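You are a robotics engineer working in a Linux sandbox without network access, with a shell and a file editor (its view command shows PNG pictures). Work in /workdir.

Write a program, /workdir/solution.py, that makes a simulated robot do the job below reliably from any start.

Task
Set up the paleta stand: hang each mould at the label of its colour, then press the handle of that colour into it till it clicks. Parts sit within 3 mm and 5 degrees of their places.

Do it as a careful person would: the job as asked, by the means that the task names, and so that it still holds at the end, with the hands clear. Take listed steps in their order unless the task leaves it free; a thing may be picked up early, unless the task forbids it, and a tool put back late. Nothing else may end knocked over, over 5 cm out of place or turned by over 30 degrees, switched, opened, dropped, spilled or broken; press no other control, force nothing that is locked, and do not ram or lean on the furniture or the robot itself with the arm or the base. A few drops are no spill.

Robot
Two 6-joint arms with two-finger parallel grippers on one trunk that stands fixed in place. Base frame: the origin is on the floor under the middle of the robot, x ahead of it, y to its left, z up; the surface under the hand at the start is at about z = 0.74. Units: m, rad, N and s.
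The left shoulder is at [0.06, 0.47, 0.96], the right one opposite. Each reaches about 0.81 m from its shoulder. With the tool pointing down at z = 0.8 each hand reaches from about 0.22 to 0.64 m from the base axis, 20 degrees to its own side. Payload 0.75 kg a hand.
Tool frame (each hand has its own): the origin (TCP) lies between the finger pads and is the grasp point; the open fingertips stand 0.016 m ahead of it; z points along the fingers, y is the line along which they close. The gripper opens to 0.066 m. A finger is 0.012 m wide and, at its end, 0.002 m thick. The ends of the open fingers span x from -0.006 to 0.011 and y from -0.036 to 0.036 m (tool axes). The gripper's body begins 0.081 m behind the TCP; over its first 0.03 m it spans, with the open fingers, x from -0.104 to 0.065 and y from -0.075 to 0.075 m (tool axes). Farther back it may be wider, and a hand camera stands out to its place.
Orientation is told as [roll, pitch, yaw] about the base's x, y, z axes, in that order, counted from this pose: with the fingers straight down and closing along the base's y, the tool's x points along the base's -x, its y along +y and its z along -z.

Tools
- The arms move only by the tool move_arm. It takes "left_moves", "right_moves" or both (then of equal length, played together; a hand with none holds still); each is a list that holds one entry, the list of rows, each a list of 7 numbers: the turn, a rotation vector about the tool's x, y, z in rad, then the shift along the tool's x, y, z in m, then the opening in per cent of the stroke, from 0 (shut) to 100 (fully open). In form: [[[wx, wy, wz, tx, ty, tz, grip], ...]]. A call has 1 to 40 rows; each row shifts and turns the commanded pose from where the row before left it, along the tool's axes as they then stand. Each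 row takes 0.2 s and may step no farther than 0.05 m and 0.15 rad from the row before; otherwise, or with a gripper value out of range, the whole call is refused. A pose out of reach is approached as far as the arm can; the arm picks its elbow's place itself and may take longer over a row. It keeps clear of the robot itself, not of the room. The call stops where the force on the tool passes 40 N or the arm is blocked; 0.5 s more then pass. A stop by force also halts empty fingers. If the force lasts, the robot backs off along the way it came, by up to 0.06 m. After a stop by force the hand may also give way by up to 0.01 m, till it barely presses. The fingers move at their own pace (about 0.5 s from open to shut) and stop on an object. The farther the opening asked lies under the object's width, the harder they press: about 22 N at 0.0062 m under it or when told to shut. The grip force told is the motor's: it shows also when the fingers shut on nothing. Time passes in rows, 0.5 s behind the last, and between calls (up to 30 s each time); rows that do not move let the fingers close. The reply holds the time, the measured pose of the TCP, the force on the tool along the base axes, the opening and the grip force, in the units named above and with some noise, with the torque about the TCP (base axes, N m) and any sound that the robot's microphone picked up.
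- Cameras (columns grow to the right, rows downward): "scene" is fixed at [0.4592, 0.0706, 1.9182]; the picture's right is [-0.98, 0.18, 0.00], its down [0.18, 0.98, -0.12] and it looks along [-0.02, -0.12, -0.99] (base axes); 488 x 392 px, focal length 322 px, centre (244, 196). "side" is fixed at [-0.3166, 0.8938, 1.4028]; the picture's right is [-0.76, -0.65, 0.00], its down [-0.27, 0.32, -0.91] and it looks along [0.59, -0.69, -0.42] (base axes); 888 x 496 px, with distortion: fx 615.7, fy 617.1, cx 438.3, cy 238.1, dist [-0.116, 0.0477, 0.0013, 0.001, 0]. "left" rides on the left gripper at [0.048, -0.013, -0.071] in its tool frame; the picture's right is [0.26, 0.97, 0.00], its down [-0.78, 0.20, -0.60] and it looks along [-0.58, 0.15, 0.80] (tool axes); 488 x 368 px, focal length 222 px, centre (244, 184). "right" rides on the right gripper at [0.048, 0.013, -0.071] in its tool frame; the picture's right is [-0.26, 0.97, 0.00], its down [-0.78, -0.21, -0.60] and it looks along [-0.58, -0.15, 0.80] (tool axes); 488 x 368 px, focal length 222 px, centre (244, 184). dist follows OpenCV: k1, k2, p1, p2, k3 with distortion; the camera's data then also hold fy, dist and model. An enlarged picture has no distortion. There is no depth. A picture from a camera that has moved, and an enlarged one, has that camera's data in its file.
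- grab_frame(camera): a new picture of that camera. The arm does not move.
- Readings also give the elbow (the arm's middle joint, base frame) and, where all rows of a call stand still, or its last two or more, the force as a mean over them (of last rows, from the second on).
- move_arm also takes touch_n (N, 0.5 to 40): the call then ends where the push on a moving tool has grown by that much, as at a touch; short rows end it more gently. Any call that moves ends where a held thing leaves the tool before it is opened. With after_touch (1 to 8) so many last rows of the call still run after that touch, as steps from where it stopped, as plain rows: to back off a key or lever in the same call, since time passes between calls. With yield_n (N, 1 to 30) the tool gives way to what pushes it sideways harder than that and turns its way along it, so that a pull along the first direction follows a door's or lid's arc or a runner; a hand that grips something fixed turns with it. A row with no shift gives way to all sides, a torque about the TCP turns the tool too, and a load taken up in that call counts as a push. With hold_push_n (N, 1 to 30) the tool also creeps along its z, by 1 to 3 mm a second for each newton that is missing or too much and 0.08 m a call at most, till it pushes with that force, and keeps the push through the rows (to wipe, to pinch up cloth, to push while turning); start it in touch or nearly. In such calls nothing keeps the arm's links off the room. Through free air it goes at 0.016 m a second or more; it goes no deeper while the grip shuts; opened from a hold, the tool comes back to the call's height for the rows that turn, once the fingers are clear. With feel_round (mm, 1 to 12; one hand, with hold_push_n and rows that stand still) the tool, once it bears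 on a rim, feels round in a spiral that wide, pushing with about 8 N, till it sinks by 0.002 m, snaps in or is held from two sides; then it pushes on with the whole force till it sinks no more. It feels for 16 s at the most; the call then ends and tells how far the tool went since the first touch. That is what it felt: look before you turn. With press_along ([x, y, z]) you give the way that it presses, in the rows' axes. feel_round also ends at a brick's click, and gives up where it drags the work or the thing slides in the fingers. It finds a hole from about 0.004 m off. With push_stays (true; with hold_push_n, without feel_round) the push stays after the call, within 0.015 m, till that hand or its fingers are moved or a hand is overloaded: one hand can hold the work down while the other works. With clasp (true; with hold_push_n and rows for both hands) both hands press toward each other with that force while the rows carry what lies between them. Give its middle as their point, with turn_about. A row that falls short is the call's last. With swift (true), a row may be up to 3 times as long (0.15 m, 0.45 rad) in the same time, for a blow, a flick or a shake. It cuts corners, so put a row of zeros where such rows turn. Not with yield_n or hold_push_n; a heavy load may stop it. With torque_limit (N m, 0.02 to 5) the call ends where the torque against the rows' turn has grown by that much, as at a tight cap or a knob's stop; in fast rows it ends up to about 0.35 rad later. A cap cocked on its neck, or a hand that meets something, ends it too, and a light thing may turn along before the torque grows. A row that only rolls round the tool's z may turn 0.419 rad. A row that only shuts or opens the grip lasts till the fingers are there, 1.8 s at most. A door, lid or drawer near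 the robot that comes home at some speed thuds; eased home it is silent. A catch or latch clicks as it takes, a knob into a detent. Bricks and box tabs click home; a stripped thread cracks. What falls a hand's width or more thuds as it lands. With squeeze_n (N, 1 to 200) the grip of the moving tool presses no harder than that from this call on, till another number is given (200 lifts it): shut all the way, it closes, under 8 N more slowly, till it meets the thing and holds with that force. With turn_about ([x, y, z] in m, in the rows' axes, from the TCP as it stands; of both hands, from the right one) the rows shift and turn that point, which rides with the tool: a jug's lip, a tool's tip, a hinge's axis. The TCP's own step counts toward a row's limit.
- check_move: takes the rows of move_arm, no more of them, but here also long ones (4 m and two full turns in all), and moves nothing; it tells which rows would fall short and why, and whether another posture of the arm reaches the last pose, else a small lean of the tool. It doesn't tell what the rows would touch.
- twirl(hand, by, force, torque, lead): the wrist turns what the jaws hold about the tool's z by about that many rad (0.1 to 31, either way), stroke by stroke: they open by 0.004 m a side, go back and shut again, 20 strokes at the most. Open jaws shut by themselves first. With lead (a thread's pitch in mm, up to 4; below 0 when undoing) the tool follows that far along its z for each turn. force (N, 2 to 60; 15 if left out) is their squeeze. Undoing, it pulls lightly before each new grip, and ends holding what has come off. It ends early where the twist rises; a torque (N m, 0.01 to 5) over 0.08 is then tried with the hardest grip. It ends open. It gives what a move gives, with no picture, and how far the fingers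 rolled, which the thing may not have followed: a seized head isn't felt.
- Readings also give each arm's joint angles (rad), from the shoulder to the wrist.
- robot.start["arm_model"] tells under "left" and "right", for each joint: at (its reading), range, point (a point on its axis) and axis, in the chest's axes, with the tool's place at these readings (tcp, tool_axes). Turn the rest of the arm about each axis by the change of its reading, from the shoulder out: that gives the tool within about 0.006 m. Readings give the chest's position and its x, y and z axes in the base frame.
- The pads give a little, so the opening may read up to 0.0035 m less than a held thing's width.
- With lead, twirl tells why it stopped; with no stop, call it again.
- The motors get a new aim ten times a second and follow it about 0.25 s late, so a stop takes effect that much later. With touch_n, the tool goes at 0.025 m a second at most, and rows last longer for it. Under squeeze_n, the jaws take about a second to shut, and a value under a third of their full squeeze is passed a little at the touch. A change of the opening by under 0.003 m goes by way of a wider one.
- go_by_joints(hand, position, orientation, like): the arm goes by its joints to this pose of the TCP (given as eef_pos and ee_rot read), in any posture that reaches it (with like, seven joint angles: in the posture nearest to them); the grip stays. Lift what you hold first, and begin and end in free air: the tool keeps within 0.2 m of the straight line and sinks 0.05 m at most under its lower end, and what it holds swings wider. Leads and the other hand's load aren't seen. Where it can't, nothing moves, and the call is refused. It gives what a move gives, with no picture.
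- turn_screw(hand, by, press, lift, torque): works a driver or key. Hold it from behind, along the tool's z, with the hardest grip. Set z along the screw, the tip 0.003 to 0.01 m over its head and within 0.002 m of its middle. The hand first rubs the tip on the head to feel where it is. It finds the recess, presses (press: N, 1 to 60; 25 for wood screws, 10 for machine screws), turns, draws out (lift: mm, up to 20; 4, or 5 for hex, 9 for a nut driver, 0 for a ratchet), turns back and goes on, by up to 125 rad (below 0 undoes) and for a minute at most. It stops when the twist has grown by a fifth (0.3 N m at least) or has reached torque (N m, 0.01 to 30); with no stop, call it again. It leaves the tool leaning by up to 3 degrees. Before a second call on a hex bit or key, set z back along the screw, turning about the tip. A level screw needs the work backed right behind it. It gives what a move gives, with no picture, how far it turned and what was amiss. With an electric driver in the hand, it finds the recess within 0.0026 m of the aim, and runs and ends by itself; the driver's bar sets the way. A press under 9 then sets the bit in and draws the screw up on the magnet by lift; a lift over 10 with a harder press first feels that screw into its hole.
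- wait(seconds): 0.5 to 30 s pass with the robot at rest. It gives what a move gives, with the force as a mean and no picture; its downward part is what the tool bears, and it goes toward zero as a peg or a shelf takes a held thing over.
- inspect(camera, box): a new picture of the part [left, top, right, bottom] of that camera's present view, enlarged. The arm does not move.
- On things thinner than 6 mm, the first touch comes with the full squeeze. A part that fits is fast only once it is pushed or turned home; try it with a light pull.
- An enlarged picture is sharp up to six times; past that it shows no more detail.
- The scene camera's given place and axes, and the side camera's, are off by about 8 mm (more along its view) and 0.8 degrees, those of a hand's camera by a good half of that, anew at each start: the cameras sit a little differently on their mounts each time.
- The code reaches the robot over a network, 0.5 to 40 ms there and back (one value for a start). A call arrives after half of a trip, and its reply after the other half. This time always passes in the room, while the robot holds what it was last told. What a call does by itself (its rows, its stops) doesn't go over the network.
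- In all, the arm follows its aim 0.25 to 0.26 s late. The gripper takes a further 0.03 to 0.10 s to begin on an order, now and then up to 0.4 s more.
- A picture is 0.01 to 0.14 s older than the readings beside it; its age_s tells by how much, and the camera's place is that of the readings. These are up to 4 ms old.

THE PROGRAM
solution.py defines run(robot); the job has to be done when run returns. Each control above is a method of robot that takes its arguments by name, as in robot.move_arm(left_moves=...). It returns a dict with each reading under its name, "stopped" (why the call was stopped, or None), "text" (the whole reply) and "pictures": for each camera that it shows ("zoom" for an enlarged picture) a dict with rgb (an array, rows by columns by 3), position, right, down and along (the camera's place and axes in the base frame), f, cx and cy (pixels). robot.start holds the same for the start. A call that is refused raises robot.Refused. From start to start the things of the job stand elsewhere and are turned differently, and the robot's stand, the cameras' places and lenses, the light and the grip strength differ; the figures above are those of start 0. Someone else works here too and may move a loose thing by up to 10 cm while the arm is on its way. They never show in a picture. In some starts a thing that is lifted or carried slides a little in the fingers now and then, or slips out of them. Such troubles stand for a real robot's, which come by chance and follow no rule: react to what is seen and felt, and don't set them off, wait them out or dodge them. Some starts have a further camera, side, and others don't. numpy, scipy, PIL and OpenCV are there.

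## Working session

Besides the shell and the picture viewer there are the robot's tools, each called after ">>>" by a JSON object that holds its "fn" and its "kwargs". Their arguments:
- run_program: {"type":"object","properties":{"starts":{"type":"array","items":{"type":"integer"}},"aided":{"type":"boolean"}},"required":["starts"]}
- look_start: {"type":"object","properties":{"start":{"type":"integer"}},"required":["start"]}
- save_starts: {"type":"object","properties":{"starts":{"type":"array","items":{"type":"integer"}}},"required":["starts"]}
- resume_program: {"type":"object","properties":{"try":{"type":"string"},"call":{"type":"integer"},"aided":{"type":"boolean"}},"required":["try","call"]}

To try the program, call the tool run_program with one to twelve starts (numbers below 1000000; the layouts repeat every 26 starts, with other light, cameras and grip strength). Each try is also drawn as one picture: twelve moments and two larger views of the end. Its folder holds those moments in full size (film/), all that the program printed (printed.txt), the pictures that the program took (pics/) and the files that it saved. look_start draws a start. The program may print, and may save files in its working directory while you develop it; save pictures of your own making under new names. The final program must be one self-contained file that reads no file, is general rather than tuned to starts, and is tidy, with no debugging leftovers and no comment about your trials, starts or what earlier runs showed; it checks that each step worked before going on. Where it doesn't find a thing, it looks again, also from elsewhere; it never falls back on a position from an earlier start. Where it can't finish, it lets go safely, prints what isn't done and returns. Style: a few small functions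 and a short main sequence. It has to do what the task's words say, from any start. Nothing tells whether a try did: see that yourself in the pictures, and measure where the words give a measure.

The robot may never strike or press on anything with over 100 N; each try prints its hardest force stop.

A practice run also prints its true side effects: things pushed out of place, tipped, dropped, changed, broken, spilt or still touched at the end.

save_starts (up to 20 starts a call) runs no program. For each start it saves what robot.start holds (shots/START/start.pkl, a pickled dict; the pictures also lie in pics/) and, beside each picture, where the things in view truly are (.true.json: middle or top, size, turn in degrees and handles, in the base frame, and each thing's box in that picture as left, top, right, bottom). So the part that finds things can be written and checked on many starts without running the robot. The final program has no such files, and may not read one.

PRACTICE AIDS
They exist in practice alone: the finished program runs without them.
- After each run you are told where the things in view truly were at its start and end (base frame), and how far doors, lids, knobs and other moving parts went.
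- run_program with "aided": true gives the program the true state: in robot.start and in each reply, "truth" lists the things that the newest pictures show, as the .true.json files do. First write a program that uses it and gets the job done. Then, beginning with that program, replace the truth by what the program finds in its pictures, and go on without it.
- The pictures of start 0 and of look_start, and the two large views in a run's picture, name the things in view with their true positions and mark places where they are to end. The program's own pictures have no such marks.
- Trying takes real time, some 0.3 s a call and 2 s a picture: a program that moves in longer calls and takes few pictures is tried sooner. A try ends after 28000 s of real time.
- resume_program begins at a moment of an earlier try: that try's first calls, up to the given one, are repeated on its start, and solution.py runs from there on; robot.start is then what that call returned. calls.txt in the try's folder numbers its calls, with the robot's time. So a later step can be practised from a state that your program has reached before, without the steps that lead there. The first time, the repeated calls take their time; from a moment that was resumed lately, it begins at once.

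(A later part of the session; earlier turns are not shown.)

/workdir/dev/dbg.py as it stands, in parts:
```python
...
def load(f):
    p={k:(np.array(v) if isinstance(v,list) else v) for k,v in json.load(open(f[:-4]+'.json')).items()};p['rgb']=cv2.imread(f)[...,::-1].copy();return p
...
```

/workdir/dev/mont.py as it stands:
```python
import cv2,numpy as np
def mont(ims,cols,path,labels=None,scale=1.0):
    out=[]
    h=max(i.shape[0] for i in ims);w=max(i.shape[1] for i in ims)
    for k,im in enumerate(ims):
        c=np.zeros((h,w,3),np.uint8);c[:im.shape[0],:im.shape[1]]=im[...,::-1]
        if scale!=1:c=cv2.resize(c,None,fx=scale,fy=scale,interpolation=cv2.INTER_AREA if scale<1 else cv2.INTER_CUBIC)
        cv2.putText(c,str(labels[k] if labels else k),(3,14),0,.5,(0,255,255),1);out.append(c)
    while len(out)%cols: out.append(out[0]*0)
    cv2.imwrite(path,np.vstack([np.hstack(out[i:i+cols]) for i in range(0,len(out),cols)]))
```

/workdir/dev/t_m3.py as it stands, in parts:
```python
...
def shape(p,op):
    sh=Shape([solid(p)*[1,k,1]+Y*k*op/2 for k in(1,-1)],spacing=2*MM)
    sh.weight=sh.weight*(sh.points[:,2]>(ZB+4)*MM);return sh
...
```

```bash
cd /workdir/dev; cat f_world.py g_survey.py g_find.py h_act.py
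```

```text
# ---------------------------------------------------------------- the table and what is on it

class Thing:
    """A shape with its colour and, once it has been seen, its pose."""

    def __init__(self, shape, colour=None, name=""):
        self.shape, self.colour, self.name = shape, colour, name
        self.pose = self.carrier = None

    def middle(self):
        return self.pose @ shift(*self.shape.centre)

    def camera(self):
        return self.pose

    def motion(self, point):
        return lever(self.middle()[:3, 3], point)

    def correct(self, step):
        if self.pose is not None:
            self.pose = nudged(self.middle(), step) @ shift(*-self.shape.centre)


class World:
    """The arms, the scene camera and the things, with one covariance for all that is unsure about them."""

    def __init__(self, robot):
        self.robot, self.arms, self.chance = robot, [Arm(robot, side) for side in SHOULDER], np.random.default_rng(0)
        self.stand, self.holder = Thing(STAND, None, "stand"), Thing(HOLDER, None, "holder")
        self.board, self.leaflet = Thing(BOARD, None, "board"), Thing(LEAFLET, "white", "leaflet")
        self.moulds = {colour: Thing(MOULD, colour, f"{colour} mould") for colour in COLOURS}
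        self.handles = {colour: Thing(HANDLE, colour, f"{colour} handle") for colour in COLOURS}
        self.things = [self.stand, self.holder, self.board, self.leaflet, *self.moulds.values(), *self.handles.values()]
        self.eye = Thing(Shape([block(-1, 1, -1, 1, -1, 1)]))
        owners = [*self.arms, self.eye, *self.things]
        ends = np.cumsum([0] + [9 if owner in self.arms else 6 for owner in owners])
        self.span = {owner: slice(a, b) for owner, a, b in zip(owners, ends, ends[1:])}
        self.doubt = np.zeros((ends[-1], ends[-1]))
        for arm in self.arms:
            self.loosen(arm, np.diag(np.r_[rad([1, 1.2, 1.2, 2.5, 2.5, 2.5]), [3 * MM] * 3] ** 2))
        self.set_table(0.3, -0.62, 0.5)

    def set_table(self, front, right, left):
        """Takes the table's edges; a wall may stand at its right end and a loaded table at its left."""
        self.front, self.right, self.left = front, right, left
        top = TABLE / MM
        self.fixed = [(Shape([solid], spacing=1), np.eye(4)) for solid in (
            block(0, 1200, -900, 900, 600, top - 2), block(-300, 187, -630, 630, 700, 835),
            block(-60, 165, 365, 575, 830, 850), block(-60, 165, -575, -365, 830, 850),
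            block(-20, 135, 400, 540, 830, 1010), block(-20, 135, -540, -400, 830, 1010),
            block(-220, -90, -60, 60, 830, 2000), block(-500, 1200, -1000, right / MM - 15, 0, 2000),
            block(200, 1200, left / MM + 20, 1200, 600, top + 55))]

    def on_table(self, points, margin):
        x, y = points[..., 0], points[..., 1]
        return (x > self.front + margin) & (y > self.right + margin) & (y < self.left - margin)

    def placed(self, but=None):
        """Shapes and poses of the things that stand somewhere, all but one."""
        return [(t.shape, t.pose) for t in self.things if t is not but and t.pose is not None]

    def obstacles(self, but=None):
        return self.fixed + self.placed(but)

    def seat(self, part):
        """Where a part belongs: a mould's rim, and so its handle's lid, lies a collar's height over the stand."""
        return self.stand.pose @ shift(SLOTS[part.colour] * MM, 0, (STAND_TOP + COLLAR) * MM)

    def loosen(self, owner, doubt):
        """Adds to the doubt about an arm or a thing, and about all that this thing carries."""
        effect = np.eye(len(self.doubt))[:, self.span[owner]]
        for thing in self.things:
            if thing.carrier is owner:
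                effect[self.span[thing]] = owner.motion(thing.middle()[:3, 3])
        self.doubt += effect @ doubt @ effect.T

    def place(self, thing, pose, doubt, by=None):
        """Gives a thing a new pose, which has that doubt of its own and shares the doubt of what it is placed by."""
        thing.pose = pose
        mixing = np.eye(len(self.doubt))
        mixing[self.span[thing]] = 0
        if by is not None:
            mixing[self.span[thing], self.span[by]] = by.motion(thing.middle()[:3, 3])
        self.doubt = mixing @ self.doubt @ mixing.T
        self.loosen(thing, doubt)

    def relation(self, eye, thing):
        """How all that is unsure shifts a thing as one camera sees it."""
        rows = np.zeros((6, len(self.doubt)))
        rows[:, self.span[thing]], rows[:, self.span[eye]] = np.eye(6), -eye.motion(thing.middle()[:3, 3])
        return rows

    def aim_view(self, view, eye, but=None):
        """Puts the view at its camera's place, with all that may hide a thing from it."""
        view.pose, view.hiders = eye.camera(), self.placed(but)
        if eye in self.arms:
            view.hiders += eye.fingers(eye.tool())
            if eye.load:
                view.hiders.append((eye.load.shape, eye.tool() @ eye.grip))

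    def measure(self, eye, view, thing, enough=0.5):
        """Fits a thing in a view. If it is there, the cameras and things share out the error as their doubts say."""
        self.aim_view(view, eye, thing)
        rows = self.relation(eye, thing)
        doubt = rows @ self.doubt @ rows.T
        found = fit(view, thing.shape, thing.colour, thing.pose, doubt)
        if found.found > max(8, enough * found.due):
            gain = self.doubt @ rows.T @ inv(doubt)
            step = gain @ gap(thing.middle(), found.pose @ shift(*thing.shape.centre))
            self.doubt -= gain @ (doubt - found.doubt) @ gain.T
            for owner, span in self.span.items():
                owner.correct(step[span])
            thing.pose = eye.camera() @ inv(view.pose) @ found.pose
        return found


def overview(robot):
    """The scene camera's picture, with the table in it put together from enlarged pictures."""
    picture = robot.grab_frame(camera="scene")["pictures"]["scene"]
    view = View(picture)
    times = int(np.clip(round(norm(view.pose[:3, 3] - [0.45, 0, TABLE]) / view.f / MM), 2, 4))
    grid = np.array([[x, y, TABLE] for x in np.arange(0.24, 0.75, 0.02) for y in np.arange(-0.62, 0.5, 0.02)])
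    pixels, tile = view.project(grid), view.size / times
    rgb = cv2.resize(picture["rgb"], None, fx=times, fy=times, interpolation=cv2.INTER_CUBIC)
    for corner in np.unique(pixels[view.inside(pixels)] // tile, axis=0) * tile:
        box = np.r_[corner, np.minimum(corner + tile, view.size)].tolist()
        zoom = robot.inspect(camera="scene", box=box)["pictures"]["zoom"]
        scale = times * view.f / zoom["f"]
        to_whole = np.c_[np.eye(2) * scale, (view.centre + 0.5) * times - 0.5 - View(zoom).centre * scale]
        back = cv2.warpAffine(rgb, to_whole, zoom["rgb"].shape[1::-1], flags=cv2.WARP_INVERSE_MAP)
        evened = cv2.convertScaleAbs(zoom["rgb"], alpha=np.median((back + 1.0) / (zoom["rgb"] + 1.0)))
        cv2.warpAffine(evened, to_whole, rgb.shape[1::-1], rgb, cv2.INTER_LINEAR, cv2.BORDER_TRANSPARENT)
    return {**picture, "rgb": rgb, **{key: picture[key] * times for key in ("f", "cx", "cy")}}


# ---------------------------------------------------------------- finding things

def upright(height, axis=X, degrees=0):
    return shift(0, 0, TABLE + height * MM) @ turn(axis * rad(degrees))


STANCES = {
    STAND: [upright(0)], HOLDER: [upright(0)], BOARD: [upright(0)], LEAFLET: [upright(0, X, 63)],
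    MOULD: [shift(0, 0, 0.008) @ lying(MOULD, X, 90), *RESTS[MOULD], upright(95), upright(0, X, 180)],
    HANDLE: [*RESTS[HANDLE], lying(HANDLE, X, 90), lying(HANDLE, Y, 111), lying(HANDLE, Y, 68),
             upright(80), upright(68, X, 20), upright(68, Y, 20)],
}
STANCE_DOUBT = {shape: spread((0.05, 0.05, 5), (10, 10, 0.2)) for shape in (STAND, HOLDER, BOARD)}
STANCE_DOUBT.update({LEAFLET: spread(3, (15, 15, 3)), MOULD: spread((4, 4, 6), (6, 6, 4)), HANDLE: spread(8, (6, 6, 5))})


def paint(canvas, pixels, value):
    cv2.fillConvexPoly(canvas, cv2.convexHull((pixels.clip(-4000, 4000) * 16).astype(np.int32)), value, shift=4)


def evidence(world, view, thing, colour):
    """For each pixel: up to 1 where a colour shows that nothing else explains, -1 where it is plainly absent."""
    image, unsure = 2 * view.mask(colour) - 1, np.full(view.rgb.shape[:2], -1, np.float32)
    for shape, pose in view.hiders:
        for solid in shape.solids:
            if apply(pose, solid)[:, 2].max() > TABLE + 0.015:
                paint(unsure, view.project(apply(pose, solid)), -0.15)
    explained = np.zeros(image.shape, np.uint8)
    for other in world.things:
        if other is not thing and other.pose is not None:
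            alike = other.colour == colour or other is world.leaflet or (other is world.stand and colour == "white")
            for points in other.shape.solids if alike else [p for p, tint in other.shape.outlines if tint == colour]:
                paint(explained, view.project(apply(other.pose, points)), 1)
    return np.where(cv2.dilate(explained, np.ones((5, 5))), np.float32(-0.15), np.maximum(image, unsure))


def patches(view, image, height, radius, count=6):
    """The middles, at that height, of the largest patches of evidence over the table."""
    size = radius * view.f / (view.pose[2, 3] - height)
    plain = cv2.morphologyEx((image > 0).astype(np.uint8), cv2.MORPH_OPEN, np.ones((3, 3)))
    _, labels = cv2.connectedComponents(cv2.dilate(plain, np.ones((int(size / 8) + 1,) * 2)))
    rows, columns = np.nonzero(plain)
    points, labels = view.on_level(np.c_[columns, rows], height), labels[rows, columns]
    over = (abs(points[:, :2] - [0.55, -0.1]) < [0.4, 0.7]).all(1) & (apply(inv(view.pose), points)[:, 2] > 0)
    areas = np.bincount(labels[over], minlength=1)
    largest = [k for k in np.argsort(-areas)[:count] if areas[k] > 0.015 * size ** 2]
    return [points[over & (labels == k)].mean(0) for k in largest]


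def stencil(thing, pose, colour, to_pixels, size):
    """Where a thing shows a colour (1), with a fringe in which it should not (below 0)."""
    canvas = np.zeros((size, size), np.float32)
    faces = [points for points, tint in thing.shape.outlines if tint == colour]
    for points in faces or thing.shape.solids:
        paint(canvas, to_pixels(apply(pose, points)), 1)
    for solid in thing.shape.solids if faces else []:
        if solid[:, 2].max() > faces[0][0, 2] + MM:
            paint(canvas, to_pixels(apply(pose, solid)), 0)
    return 1.4 * canvas - 0.4 * cv2.dilate(canvas, np.ones((5, 5)))


def candidates(world, view, thing, count=10):
    """The poses, among all its stances and turns, in which a thing's colours best match the picture."""
    shape, ranked = thing.shape, []
    colours = [thing.colour] if thing.colour else [tint for _, tint in shape.outlines if tint not in (None, "white")]
    images = {colour: evidence(world, view, thing, colour) for colour in colours}
    for spot in patches(view, images[colours[len(colours) // 2]], TABLE + 0.03, shape.radius):
        middle = view.project(spot)
        scale = 28 * norm(spot - view.pose[:3, 3]) / view.f / shape.radius
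        warp = np.c_[np.eye(2) * scale, 54 - middle * scale]
        crops = {colour: cv2.warpAffine(cv2.blur(image, (int(1 / scale) + 1,) * 2), warp, (109, 109), borderValue=-0.15)
                 for colour, image in images.items()}
        for stance in STANCES[shape]:
            found = []
            for angle in rad(np.arange(0, 360, 7.5)):
                pose = turn(Z * angle) @ stance
                centre = apply(pose, shape.centre)
                pose = shift(*view.on_level(middle, centre[2]) - centre) @ pose
                scores = sum(cv2.matchTemplate(crop, stencil(
                    thing, pose, colour, lambda points: (view.project(points) - middle) * scale + 34, 69), cv2.TM_CCORR)
                    for colour, crop in crops.items())
                _, score, _, corner = cv2.minMaxLoc(scores)
                there = view.on_level(middle + (np.array(corner) - 20) / scale, centre[2])
                found.append((score, shift(*there - apply(pose, shape.centre)) @ pose))
            ranked += [f for k, f in enumerate(found) if f[0] > max(found[k - 1][0], found[(k + 1) % len(found)][0], 0)]
    return [pose for _, pose in sorted(ranked, key=lambda item: -item[0])[:count]]


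def merit(found):
    return found.found - 0.8 * (found.due - found.found)


def detect(world, eye, view, thing):
    """Looks for a thing all over a view, and gives it the pose that fits best; tells whether there is one."""
    world.aim_view(view, eye, thing)
    doubt = STANCE_DOUBT[thing.shape]
    fits = [(fit(view, thing.shape, thing.colour, pose, doubt, 24), pose) for pose in candidates(world, view, thing)]
    if not fits:
        return None
    found, stance = max(fits, key=lambda item: merit(item[0]))
    if found.found < max(15, 0.6 * found.due):
        return None
    return found


# ---------------------------------------------------------------- looking with a hand

def find_mount(arm, picture):
    """Finds where the camera truly sits on the hand, from the fingers in its picture; tells how well they fit."""
    fingers = Shape([FINGER[0] * [1, side, 1] + Y * side * arm.told("opening") / 2 for side in (1, -1)], spacing=2 * MM)
    fingers.weight *= fingers.points[:, 2] > -26 * MM
    doubt = spread(0.3, (3.5, 3.5, 8), arm.told_mount, fingers.centre)
    found = fit(View(picture, arm.told_mount), fingers, "black", np.eye(4), doubt, 45, 200)
    arm.mount = inv(found.pose) @ arm.told_mount
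    return found.found / found.due


def check_load(arm, view):
    """Finds how the load sits between the fingers."""
    part = arm.load
    view.pose, view.hiders = arm.mount, arm.fingers(np.eye(4))
    doubt = spread((2, 6, 2), (3, 0.8, 3), shift(*FINGERTIP - 5 * MM * Z), apply(arm.grip, part.shape.centre))
    found = fit(view, part.shape, part.colour, arm.grip, doubt)
    arm.grip = nudged(arm.grip, gap(arm.grip, found.pose) * (1 if miss(arm.grip, found.pose) > 2 * MM else 0.3))
    return found


def look(arm, world, picture=None):
    """Brings the arm's offsets, its load's place in the hand and the things into line with a new picture."""
    view = View(picture or arm.picture())
    moved = min(norm(arm.joints - arm.looked_from), 1.5)
    world.loosen(arm, np.diag(np.r_[rad([0.1, 0.1, 0.1, 0.3, 0.3, 0.3]), [1 * MM] * 3] ** 2) * (0.1 + moved))
    arm.looked_from = arm.joints
    fits = {arm.load: check_load(arm, view)} if arm.load else {}
    near = [t for t in world.things if t.pose is not None and t is not world.leaflet]
    hand = apply(arm.tool(), np.vstack([HAND_POINTS + HAND_OPENS * arm.told("opening")] + (
        [apply(arm.grip, LOAD_POINTS[arm.load.shape])] if arm.load else [])))
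    for thing in near:
        if distance(hand, [(thing.shape, thing.pose)]).min() < 6 * MM:
            world.loosen(thing, spread((0.1, 0.1, 0.5), (1.5, 1.5, 0.1)) if thing.shape not in LOAD_POINTS else spread(1, 0.7))
    for thing in sorted(near, key=lambda t: -norm(t.middle()[:3, 3] - arm.tool()[:3, 3])):
        world.aim_view(view, arm, thing)
        if norm(thing.middle()[:3, 3] - view.pose[:3, 3]) < 0.45 and visible_edges(view, thing.shape, thing.pose)[3].sum() > 25:
            fits[thing] = world.measure(arm, view, thing)
    return fits


# ---------------------------------------------------------------- moving

CLEARANCE = 0.02
PARKED = {"left": np.array([0.7, -1.0, 2.05, 0, 2.0, 0]), "right": np.array([-0.7, -1.0, 2.05, 0, 2.0, 0])}


def route(arm, world, goal):
    """Joint readings that lead to the goal clear of everything; near its two ends the way may be as tight as they are."""
    obstacles, opening = world.obstacles(), max(arm.opening, arm.told("opening"))
    load = apply(arm.grip, LOAD_POINTS[arm.load.shape]) if arm.load else None
    ends = np.array([arm.joints, goal])
    tips, had = arm.frames(ends)[-1][:, :3, 3], room(arm, ends, opening, obstacles, load)

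    @functools.lru_cache(None)
    def free(a, b):
        joints = np.linspace(a, b, 2 + int(abs(np.subtract(b, a)) @ [35, 35, 30, 12, 14, 8]))
        away = norm(arm.frames(joints)[-1][:, None, :3, 3] - tips, axis=2)
        needed = np.minimum((had - MM + 0.2 * away).min(1), CLEARANCE)
        return (room(arm, joints, opening, obstacles, load) > needed).all()

    for size in (0.4, 0.7, 1, 1):
        lifts = world.chance.uniform([-0.2, -1.1, -0.3, 0, -0.5, 0], [0.2, -0.1, 0.7, 0, 0.5, 0], (2, 10, 6)) * size
        vias = [[tuple(end), *map(tuple, np.clip(end + lift, *(LIMITS + [[0.05], [-0.05]])))] for end, lift in zip(ends, lifts)]
        ways = [list(dict.fromkeys([vias[0][0], a, b, vias[1][0]])) for a in vias[0] for b in vias[1]]
        for way in sorted(ways, key=lambda way: abs(np.diff(way, axis=0) * [3, 3, 2, 1, 1, 1]).max(1, initial=0).sum()):
            legs = list(zip(way, way[1:]))
            if all(free(*leg) for leg in legs[:1] + legs[:0:-1]):
                return np.array(way[1:])
    raise Trouble(f"the {arm.side} arm finds no free way")


def travel(arm, world, goal):
    arm.follow(np.repeat(route(arm, world, goal), 2, axis=0))


def lookout(arm, world, tool, bend, load=None):
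    """Joint readings from which the hand sees a tool pose at a safe distance."""
    poses = np.array([shift(0, 0, up) @ tool @ shift(0, 0, -back) for back in (0.1, 0.07, 0.04, 0) for up in (0.06, 0.03, 0)])
    joints = arm.solve(poses)[bend]
    joints = joints[abs(joints - arm.solve(tool)[bend]).max(1) < 0.9]
    if not len(joints):
        raise Trouble(f"the {arm.side} arm cannot get there")
    return joints[np.minimum(room(arm, joints, arm.opening, world.obstacles(), load), 0.035).argmax()]


def settle(arm, world, goal, within, tries=5):
    """Moves and looks in turn till the tool is that close to its goal: a function, as it shifts with what is seen."""
    for _ in range(tries):
        arm.glide(goal(), within)
        fits = look(arm, world)
        if miss(arm.tool(), goal()) < 1.2 * within:
            break
    return fits


def pick(arm, world, part, grasp, width):
    lift = free_lift(part, world.obstacles(part))
    arm.opening = min(width + 9 * MM, OPEN)
    mark, joints = rate(arm, (part.pose @ grasp)[None], np.array([arm.opening]), lift, world.obstacles(part))
    travel(arm, world, lookout(arm, world, part.pose @ grasp, int(joints[0, 2, 4] < 0)))
    look(arm, world)
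    for back, within in ((BACK, 4 * MM), (0.015, 2 * MM), (0, 1.5 * MM)):
        settle(arm, world, lambda: part.pose @ grasp @ shift(0, 0, -back), within)
    arm.set_opening(0)
    arm.load, arm.grip, part.pose = part, inv(arm.tool()) @ part.pose, None
    arm.glide(shift(0, 0, lift) @ arm.tool())
    look(arm, world)


def put(arm, world, place, width, heights):
    """Lowers the load onto a place (a function that gives its pose)."""
    part = arm.load
    marks, joints = rate(arm, np.array([place(), place() @ HALF_TURN]) @ inv(arm.grip), np.array([width + 6 * MM] * 2),
                         heights[0], world.obstacles())
    way = (np.eye(4), HALF_TURN)[marks.argmax()];print('put marks',marks)

    def tool(height):
        return shift(0, 0, height) @ place() @ way @ inv(arm.grip)

    load = apply(arm.grip, LOAD_POINTS[part.shape])
    travel(arm, world, lookout(arm, world, tool(heights[0]), int(joints[marks.argmax(), 2, 4] < 0), load))
    look(arm, world)
    for height in heights:
        settle(arm, world, lambda: tool(height), 1.5 * MM)


def release(arm, world, width):
    part, pose = arm.load, arm.tool() @ arm.grip
    arm.set_opening(width + 7 * MM)
    arm.load = None
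    world.place(part, pose, spread(3, 2), arm)
    arm.glide(arm.tool() @ shift(0, 0, -BACK))
    look(arm, world)
```

```bash
cd /workdir/dev; for f in t_det t_msk e7 z_log show truth replay pl2 t_m4; do echo "#### $f"; cat $f.py; done; ls ../runs | tail -50 | tr '\n' ' '
```

```text
#### t_det
from lib import use
use('a_geom','b_shapes','c_fit','d_kin','e_plan','f_world','g_find','truth','dbg')
class Rb: pass
files={int(f[-12:-10])%26:f for f in glob.glob('/workdir/runs/01[456]*/scene.pkl')}
ims=[]
for s in map(int,sys.argv[1:]):
    d=pickle.load(open(files[s],'rb'));rb=Rb();rb.start=pickle.load(open(f'/workdir/shots/{s}/start.pkl','rb'))
    w=World(rb);v=View(d['scene']);w.eye.pose=v.pose;t0=time.time();out=[]
    tr={thing_of(w,t['name']):t for t in d['truth']}
    for t in [w.leaflet,*[t for t in w.things if t is not w.leaflet]]:
        f=detect(w,w.eye,v,t);n=''.join(x[0] for x in t.name.split()) if ' ' in t.name else t.name[:2]
        if f is None: out.append(n+':NONE');continue
        t.pose=f.pose;o='%s:%.2f'%(n,f.found/f.due)
        if t in tr and t is not w.leaflet:
            e=(t.middle()[:3,3]-tr[t]['centre'])*1000
            if t is w.stand: e0=e
            e=e-e0;tl=np.degrees(np.arccos(t.pose[2,2]))
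            if norm(e[:2])>14 or abs(tl-tr[t]['tilt'])>9: o+='(%d %d t%d/%d)'%(e[0],e[1],tl,tr[t]['tilt'])
        out.append(o)
    print(s,'%.0fs'%(time.time()-t0),' '.join(out),flush=True)
    pickle.dump({t.name:t.pose for t in w.things},open(f'/workdir/tmp/det{s}.pkl','wb'))
    v.hiders=[];im=draw(v,w.placed());cv2.imwrite(f'/workdir/tmp/det{s}.png',im[...,::-1])
#### t_msk
from lib import use
use('a_geom','b_shapes','c_fit','dbg')
files={int(f[-12:-10])%26:f for f in glob.glob('/workdir/runs/01[456]*/scene.pkl')}
ims=[]
for s in map(int,sys.argv[1:]):
    v=View(pickle.load(open(files[s],'rb'))['scene'])
    ims.append(cv2.imread(f'/workdir/tmp/det{s}.png')[...,::-1])
    m=np.dstack([np.maximum(v.mask('white'),v.mask('yellow')),np.maximum(v.mask('white'),v.mask('yellow'))*.7+.3*v.mask('teal'),np.maximum(v.mask('white'),v.mask('teal')*.6)]);ims.append((m*255).astype('u1'))
ims=[cv2.resize(i,(976,784),interpolation=cv2.INTER_AREA) for i in ims]
mont(ims,2,'/workdir/tmp/a.png')
#### e7
def run(robot):
    try: go(robot)
    except Exception: traceback.print_exc(file=sys.stdout)
    save_log();save_moves()
import sys
def go(robot):
    w=World(robot);w.set_table(.32,-.69,.5)
    for t in robot.start['truth']:
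        th=thing_of(w,t['name'])
        if th is not None: w.place(th,true_pose(t),spread((.1,.1,.5),(.7,.7,.3)) if th.shape is not HANDLE else spread(2,2))
    for c,h in w.handles.items():
        if c!='white': h.pose=None
    for a in w.arms:
        p=a.picture();print('mount',find_mount(a,p));look(a,w,p)
        a.sync(a.joints+[0,-.15,.08,0,.07,0]);look(a,w)
    L,R=w.arms
    R.follow([R.joints+[0,-.3,.2,0,.1,0],PARKED['right']]);last=L
    for part in (w.moulds['white'],w.handles['white']):
      for k in range(3):
        m,arm,grasp,width,place=plan(w.arms,w,part);print(part.name,arm.side,m,width,None if place is None else place*100,grasp*100)
        if arm is not last: travel(last,w,PARKED[last.side]);last=arm
        pick(arm,w,part,grasp,width);print('open',arm.told('opening'))
        put(arm,w,lambda:w.seat(part) if place is None else place,width,((.08,.04,.003) if part.shape is MOULD else (.08,.03,.009)) if place is None else (.035,.002))
        if part.shape is HANDLE and place is None: break
        release(arm,w,width)
        print('off seat',dg(gap(w.seat(part) if place is None else place,part.pose)))
        if place is None: break
    top=arm.tool();grip=arm.grip
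    for k in range(16):
        arm.follow(arm.line(shift(0,0,-.002*(k+1))@top)[-1:]) if k<3 else arm.send([arm.aim+np.linalg.solve(jacobian(arm.side,arm.joints,arm.tool()[:3,3]),[0,0,0,0,0,-.003])])
        look(arm,w)
        print(k,'seat',dg(gap(w.seat(part),arm.tool()@arm.grip)),'F',arm.told('ft_force'),[l for l in arm.reply['text'].split('\n') if not l.startswith(('left_','right_','chest','time'))],[x for x in arm.reply if not x.startswith(('left_','right_'))])
        if 'click' in arm.reply['text']: break
    release(arm,w,width);print('off seat',dg(gap(w.seat(part),part.pose)))
    travel(arm,w,PARKED[arm.side])
#### z_log


import pickle,time,traceback
np.set_printoptions(precision=1,suppress=True,linewidth=170)
def dg(v): return np.r_[np.degrees(v[:3]),v[3:]*1000].round(1)
LOG=[]
_look=look
def look(arm,world,picture=None):
    p=picture or arm.picture();before=arm.tool();t0=time.process_time()
    rec=dict(side=arm.side,pic=p,joints=arm.joints,aim=arm.aim,way=arm.way,opening=float(arm.told('opening')),mount=arm.mount,before=before,force=arm.told('ft_force'),
             prior={t.name:t.pose for t in world.things},grip0=arm.grip)
    fits=_look(arm,world,p)
    rec.update(tool=arm.tool(),offsets=arm.offsets.copy(),poses={t.name:t.pose for t in world.things},load=arm.load and arm.load.name,grip=arm.grip,
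               fits={t.name:tuple(f) for t,f in fits.items()})
    LOG.append(rec)
    print('L%d'%(len(LOG)-1),arm.side[0],'t%.0f'%arm.reply['time_s'],'d',dg(gap(before,arm.tool())),' '.join('%s:%d/%d'%(''.join(w[0] for w in t.name.split()) if ' ' in t.name else t.name[:2],f.found,f.due) for t,f in fits.items()),
          'grip',dg(gap(rec['grip0'],arm.grip)) if arm.load else '','F',arm.told('ft_force'),'%.1fs'%(time.process_time()-t0),flush=True)
    return fits
def save_log():
    for r in LOG: r['pic']={**r['pic'],'rgb':cv2.imencode('.png',r['pic']['rgb'])[1]}
    pickle.dump(LOG,open('log.pkl','wb'))

MOVES=[]
_follow=Arm.follow
def follow(self,path,**o):
    q0=self.joints
    try: _follow(self,path,**o)
    finally: MOVES.append(dict(side=self.side,q0=q0,goal=path[-1],aim=self.aim,way=self.way,q=self.joints,bias=self.bias.copy(),n=len(path),look=len(LOG)))
    e=gap(self.frames(path[-1])[-1],self.tool())
    print('   mv %3.0f err'%(1000*norm(gap(self.frames(q0)[-1],self.tool())[3:])),dg(e),(self.joints-path[-1])*1000,self.way.astype(int),[l for l in self.reply['text'].split('\n') if not l.startswith(('left_','right_','chest','time'))])
Arm.follow=follow
def save_moves(): pickle.dump(MOVES,open('moves.pkl','wb'))
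#### show
from lib import use
use('a_geom','b_shapes','c_fit','d_kin','dbg')
def shape_of(n): return {'stand':STAND,'holder':HOLDER,'board':BOARD,'leaflet':LEAFLET}.get(n) or (MOULD if 'mould' in n else HANDLE)
def loadlog(run):
    L=pickle.load(open(glob.glob(f'/workdir/runs/{run}*/log.pkl')[0],'rb'))
    for r in L: r['pic']['rgb']=cv2.imdecode(r['pic']['rgb'],1)
    return L
def overlay(r,k=1.3,gam=.8):
    v=View(r['pic'],r['tool']@r['mount']);items=[(shape_of(n),p) for n,p in r['poses'].items() if p is not None and n!='leaflet']
    if r['load']: items.append((shape_of(r['load']),r['tool']@r['grip']))
    fing=[(s,r['tool']@shift(0,k_*r['opening']/2,0)) for s,k_ in zip(FINGERS,(1,-1))]
    im=(np.clip(v.rgb,0,1)**gam*255).astype('u1');im=cv2.resize(im,None,fx=k,fy=k,interpolation=cv2.INTER_CUBIC)
    for it in items:
        v.hiders=fing+[o for o in items if o is not it]
        idx,side,outer,w=visible_edges(v,*it)
        if not len(idx):continue
        u=(v.project(apply(it[1],it[0].points[idx]))+.5)*k-.5
        for p,o in zip(u,outer): cv2.circle(im,(int(p[0]*16),int(p[1]*16)),14,(255,0,0) if o else (0,80,255),-1,cv2.LINE_AA,4)
    return im
if __name__=='__main__':
    L=loadlog(sys.argv[1]);ids=list(map(int,sys.argv[2:]))
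    k=2 if len(ids)<=2 else 1.3 if len(ids)<=9 else .9
    mont([overlay(L[i],k) for i in ids],2 if len(ids) in(2,4) else min(len(ids),3 if len(ids)<=9 else 4),'/workdir/tmp/a.png',ids)
#### truth
def true_pose(t):
    n=t['name'];c=np.array(t['centre']);R=turn(Z*rad(t['yaw']));tilt=t['tilt']
    if 'mould' in n and 'board' not in n: return shift(*c)@R@turn(X*rad(tilt))@shift(0,0,.044)
    if 'paleta handle' in n:
        if tilt>60 and c[2]>.7625 and tilt>107: return shift(*c)@R@turn(Y*rad(tilt))@shift(0,0,.0095)
        return shift(*c)@R@turn(-X*rad(tilt))@shift(0,0,.0095)
    if 'leaflet' in n: return shift(c[0],c[1],TABLE)@R@shift(0,-.096,0)@turn(X*LEAFLET_LEAN)
    return shift(c[0],c[1],TABLE)@R
def thing_of(w,n):
    p=n.split()
    if len(p)==3 and p[1]=='paleta': return (w.moulds if p[2]=='mould' else w.handles)[p[0]]
    return {'paleta stand':w.stand,'handle holder':w.holder,'mould board':w.board,'paleta leaflet':w.leaflet}.get(n)
def truth_world(w,things):
    for t in things:
        th=thing_of(w,t['name'])
        if th is not None: th.pose=true_pose(t)
#### replay
from lib import use
use('a_geom','b_shapes','c_fit','d_kin','e_plan','f_world','h_act','truth','dbg','z_log')
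from show import loadlog
import os
class Rb: pass
run=sys.argv[1];L=loadlog(run);rb=Rb();rb.start=pickle.load(open('/workdir/shots/0/start.pkl','rb'))
M=pickle.load(open(glob.glob(f'/workdir/runs/{run}*/moves.pkl')[0],'rb'))
w=World(rb);arms={a.side:a for a in w.arms};names={t.name:t for t in w.things}
for n,p in L[0]['prior'].items():
    if p is not None: w.place(names[n],p,spread((.1,.1,.5),(.7,.7,.3)) if 'handle' not in n else spread(2,2))
for i,r in enumerate(L[:55]):
    a=arms[r['side']];m=[m for m in M if m['look']<=i and m['side']==a.side]
    a.joints=m[-1]['q'] if m else r['joints'];a.mount=r['mount'];a.reply={**a.reply,a.side+'_opening':r['opening']}
    if r['load'] and not a.load:
        p=names[r['load']];a.load=p;a.grip=inv(last)@p.pose;p.pose=None
    if a.load and not r['load']:
        p=a.load;a.load=None;w.place(p,last@a.grip,spread(3,2),a);p.carrier=w.stand if i>20 else None
    look(a,w,r['pic']);last=a.tool()
os.makedirs('/workdir/runs/999',exist_ok=True);os.chdir('/workdir/runs/999');save_log()
print(w.stand.pose[:3,3]*1000)
#### pl2
exec(open('/workdir/dev/pl1.py').read().split("if __name__")[0])
def why(arms,w,p,seat=False):
    poses,widths,marks=GRASPS[p.shape];ob=w.obstacles(p);names=['table','black','b1','b2','c1','c2','pole','wall','side']+[('%s%s'%({id(STAND):'stand',id(HOLDER):'holder',id(BOARD):'board',id(LEAFLET):'leaf',id(MOULD):'m',id(HANDLE):'h'}[id(t.shape)],t.colour)) for t in w.things if t is not p and t.pose is not None]
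    for a in arms:
        rows=[]
        for P in ([w.seat(p),w.seat(p)@HALF_TURN] if seat else [p.pose]):
            T=P@poses;m,J=rate(a,T,widths+.009,.08 if seat else free_lift(p,ob),[(Shape([block(0,1,0,1,0,1)]),np.eye(4))])
            ok=np.flatnonzero(np.isfinite(m))
            if not len(ok):continue
            R=np.array([[room(a,J[ok,k],np.minimum(widths[ok]+(.006 if seat else .009),OPEN),[o]) for k in range(5)] for o in ob])
            for i,k in enumerate(ok): r=R[:,:,i];o,kk=np.unravel_index(r.argmin(),r.shape);rows.append((round(r.min()*1000,1),round(m[k],1),desc(poses[k],widths[k]),names[o],int(kk),J[k,2].round(1).tolist()))
        rows.sort(key=lambda r:-min(r[0],5)-r[1]);seen=set();print(a.side,len(rows))
        for r in rows:
            if r[2] not in seen and len(seen)<6: seen.add(r[2]);print('   ',*r)
if __name__=='__main__':
  for arg in sys.argv[1:]:
    s,n=arg.split(':');arms,w=mkworld(int(s));c={c[0]:c for c in COLOURS}[n[0].lower()]
    if n[0].isupper():
        for m in w.moulds.values():m.pose=w.seat(m)
    print(arg);why(arms,w,(w.handles if n[0].isupper() else w.moulds)[c],n.endswith('s'))
#### t_m4
from lib import use
use('a_geom','b_shapes','c_fit','d_kin','e_plan','f_world','h_act','dbg')
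class Rb: pass
R=[];t0=time.time()
for s in range(26):
    rb=Rb();rb.start=pickle.load(open(f'/workdir/shots/{s}/start.pkl','rb'))
    for side in SHOULDER:
        a=Arm(rb,side);R.append(find_mount(a,rb.start['pictures'][side]))
print(np.array(R),time.time()-t0)
005_start0 006_start0 007_start0 008_start0 009_start0 009_start1 009_start10 009_start11 009_start2 009_start3 009_start4 009_start5 009_start6 009_start7 009_start8 009_start9 010_start1 010_start7 011_start1 012_start1 013_start1 014_start26 014_start28 015_start27 015_start29 015_start30 015_start31 015_start32 015_start33 015_start34 015_start35 015_start36 015_start37 015_start38 015_start39 016_start40 016_start41 016_start42 016_start43 016_start44 016_start45 016_start46 016_start47 016_start48 016_start49 016_start50 016_start51 017_start0 018_start0 999 
```

```bash
cd /workdir/dev; cat dbg.py; cat pl1.py; python3 - <<'E'
import pickle,glob,cv2,numpy as np
files={int(f[-12:-10])%26:f for f in glob.glob('/workdir/runs/01[456]*/scene.pkl')}
for g in range(3):
    ims=[]
    for s in range(9*g,min(26,9*g+9)):
        d=pickle.load(open(files[s],'rb'));im=d['scene']['rgb'][...,::-1]
        im=cv2.resize(im,(650,522),interpolation=cv2.INTER_AREA).copy();cv2.putText(im,'%d x%.0f'%(s,d['scene']['rgb'].shape[1]),(5,25),0,.8,(0,0,255),2);ims.append(im)
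    while len(ims)<9: ims.append(ims[0]*0)
    cv2.imwrite(f'/workdir/tmp/ov{g}.png',np.vstack([np.hstack(ims[i:i+3]) for i in (0,3,6)]))
E
```

```text
import sys,json,pickle,time,glob
sys.path.insert(0,'/workdir/dev')
from mont import mont
def load(f):
    p={k:(np.array(v) if isinstance(v,list) else v) for k,v in json.load(open(f[:-4]+'.json')).items()};p['rgb']=cv2.imread(f)[...,::-1].copy();return p
def draw(view,items,k=1,crop=None,gam=1):
    im=(np.clip(view.rgb,0,1)**gam*255).astype('u1');im=cv2.resize(im,None,fx=k,fy=k,interpolation=cv2.INTER_CUBIC)
    for shape,pose,*c in items:
        idx,side,outer,w=visible_edges(view,shape,pose)
        if not len(idx):continue
        u=(view.project(apply(pose,shape.points[idx]))+.5)*k-.5
        for p,o in zip(u,outer): cv2.circle(im,(int(p[0]*16),int(p[1]*16)),14,c[0] if c else ((255,0,0) if o else (0,80,255)),-1,cv2.LINE_AA,4)
    return im
def truepose(th,kind):
    M=shift(*th['centre'])@turn(Z*rad(th['yaw']))
    return M
np.set_printoptions(precision=2,suppress=True,linewidth=170)
def dg(v): return np.r_[np.degrees(v[:3]),v[3:]*1000].round(1)
for f in ('a_geom','b_shapes','c_fit','d_kin','e_plan','f_world','truth','dbg'): exec(open(f'/workdir/dev/{f}.py').read())
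FRONT=[.32,.24,.22,.24,.30,.19,.24,.2,.22,.24,.29,.18,.29,.28,.29,.23,.31,.23,.2,.18,.28,.2,.21,.22,.2,.23]
RIGHT=[-.69,-.7,-.6,-.62,-.63,-.74,-.7,-.68,-.68,-.68,-.78,-.68,-.62,-.62,-.7,-.75,-.75,-.66,-.75,-.7,-.64,-.78,-.7,-.65,-.7,-.63]
class Rb: pass
def mkworld(s):
    rb=Rb();rb.start=pickle.load(open(f'shots/{s}/start.pkl','rb'));arms=[Arm(rb,h) for h in('left','right')]
    w=World();w.set_table(FRONT[s],RIGHT[s],RIGHT[s]+1.2)
    for f in glob.glob(f'shots/{s}/pics/*.true.json'): truth_world(w,json.load(open(f))['things'])
    if s<12: truth_world(w,pickle.load(open(f'runs/009_start{s}/scene.pkl','rb'))['truth'])
    if w.leaflet.pose is None: w.leaflet.pose=shift(max(.6,w.stand.pose[0,3]+.12),w.stand.pose[1,3],TABLE)@turn(-Z*np.pi/2)@turn(X*LEAFLET_LEAN)
    return arms,w
def desc(G,wd): 
    tip=apply(G,FINGERTIP);return 'w%d p%d'%(wd*1000,np.degrees(np.arccos(np.clip(-G[2,2],-1,1))))+('^' if G[2,0]>0 else 'v')
if __name__=='__main__':
  for s in map(int,sys.argv[1:]):
    arms,w=mkworld(s);out=[];t0=time.time()
    for grp in (w.moulds,w.handles):
        for c in ('pink','yellow','green','white'):
            p=grp[c];o=c[0].upper() if grp is w.handles else c[0]
            if p.pose is None: out.append(o+'?');continue
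            for k in range(4):
                m,a,G,wd,pl=plan(arms,w,p)
                if not np.isfinite(m): o+=' FAIL';break
                o+=' %s%.0f %s'%(a.side[0],m,desc(G,wd))
                if pl is None:break
                p.pose=pl;o+=' >(%.2f %.2f)'%tuple(pl[:2,3])
            p.pose=w.seat(p);out.append(o)
    print(s,'%.0fs'%(time.time()-t0),' | '.join(out),flush=True)
```

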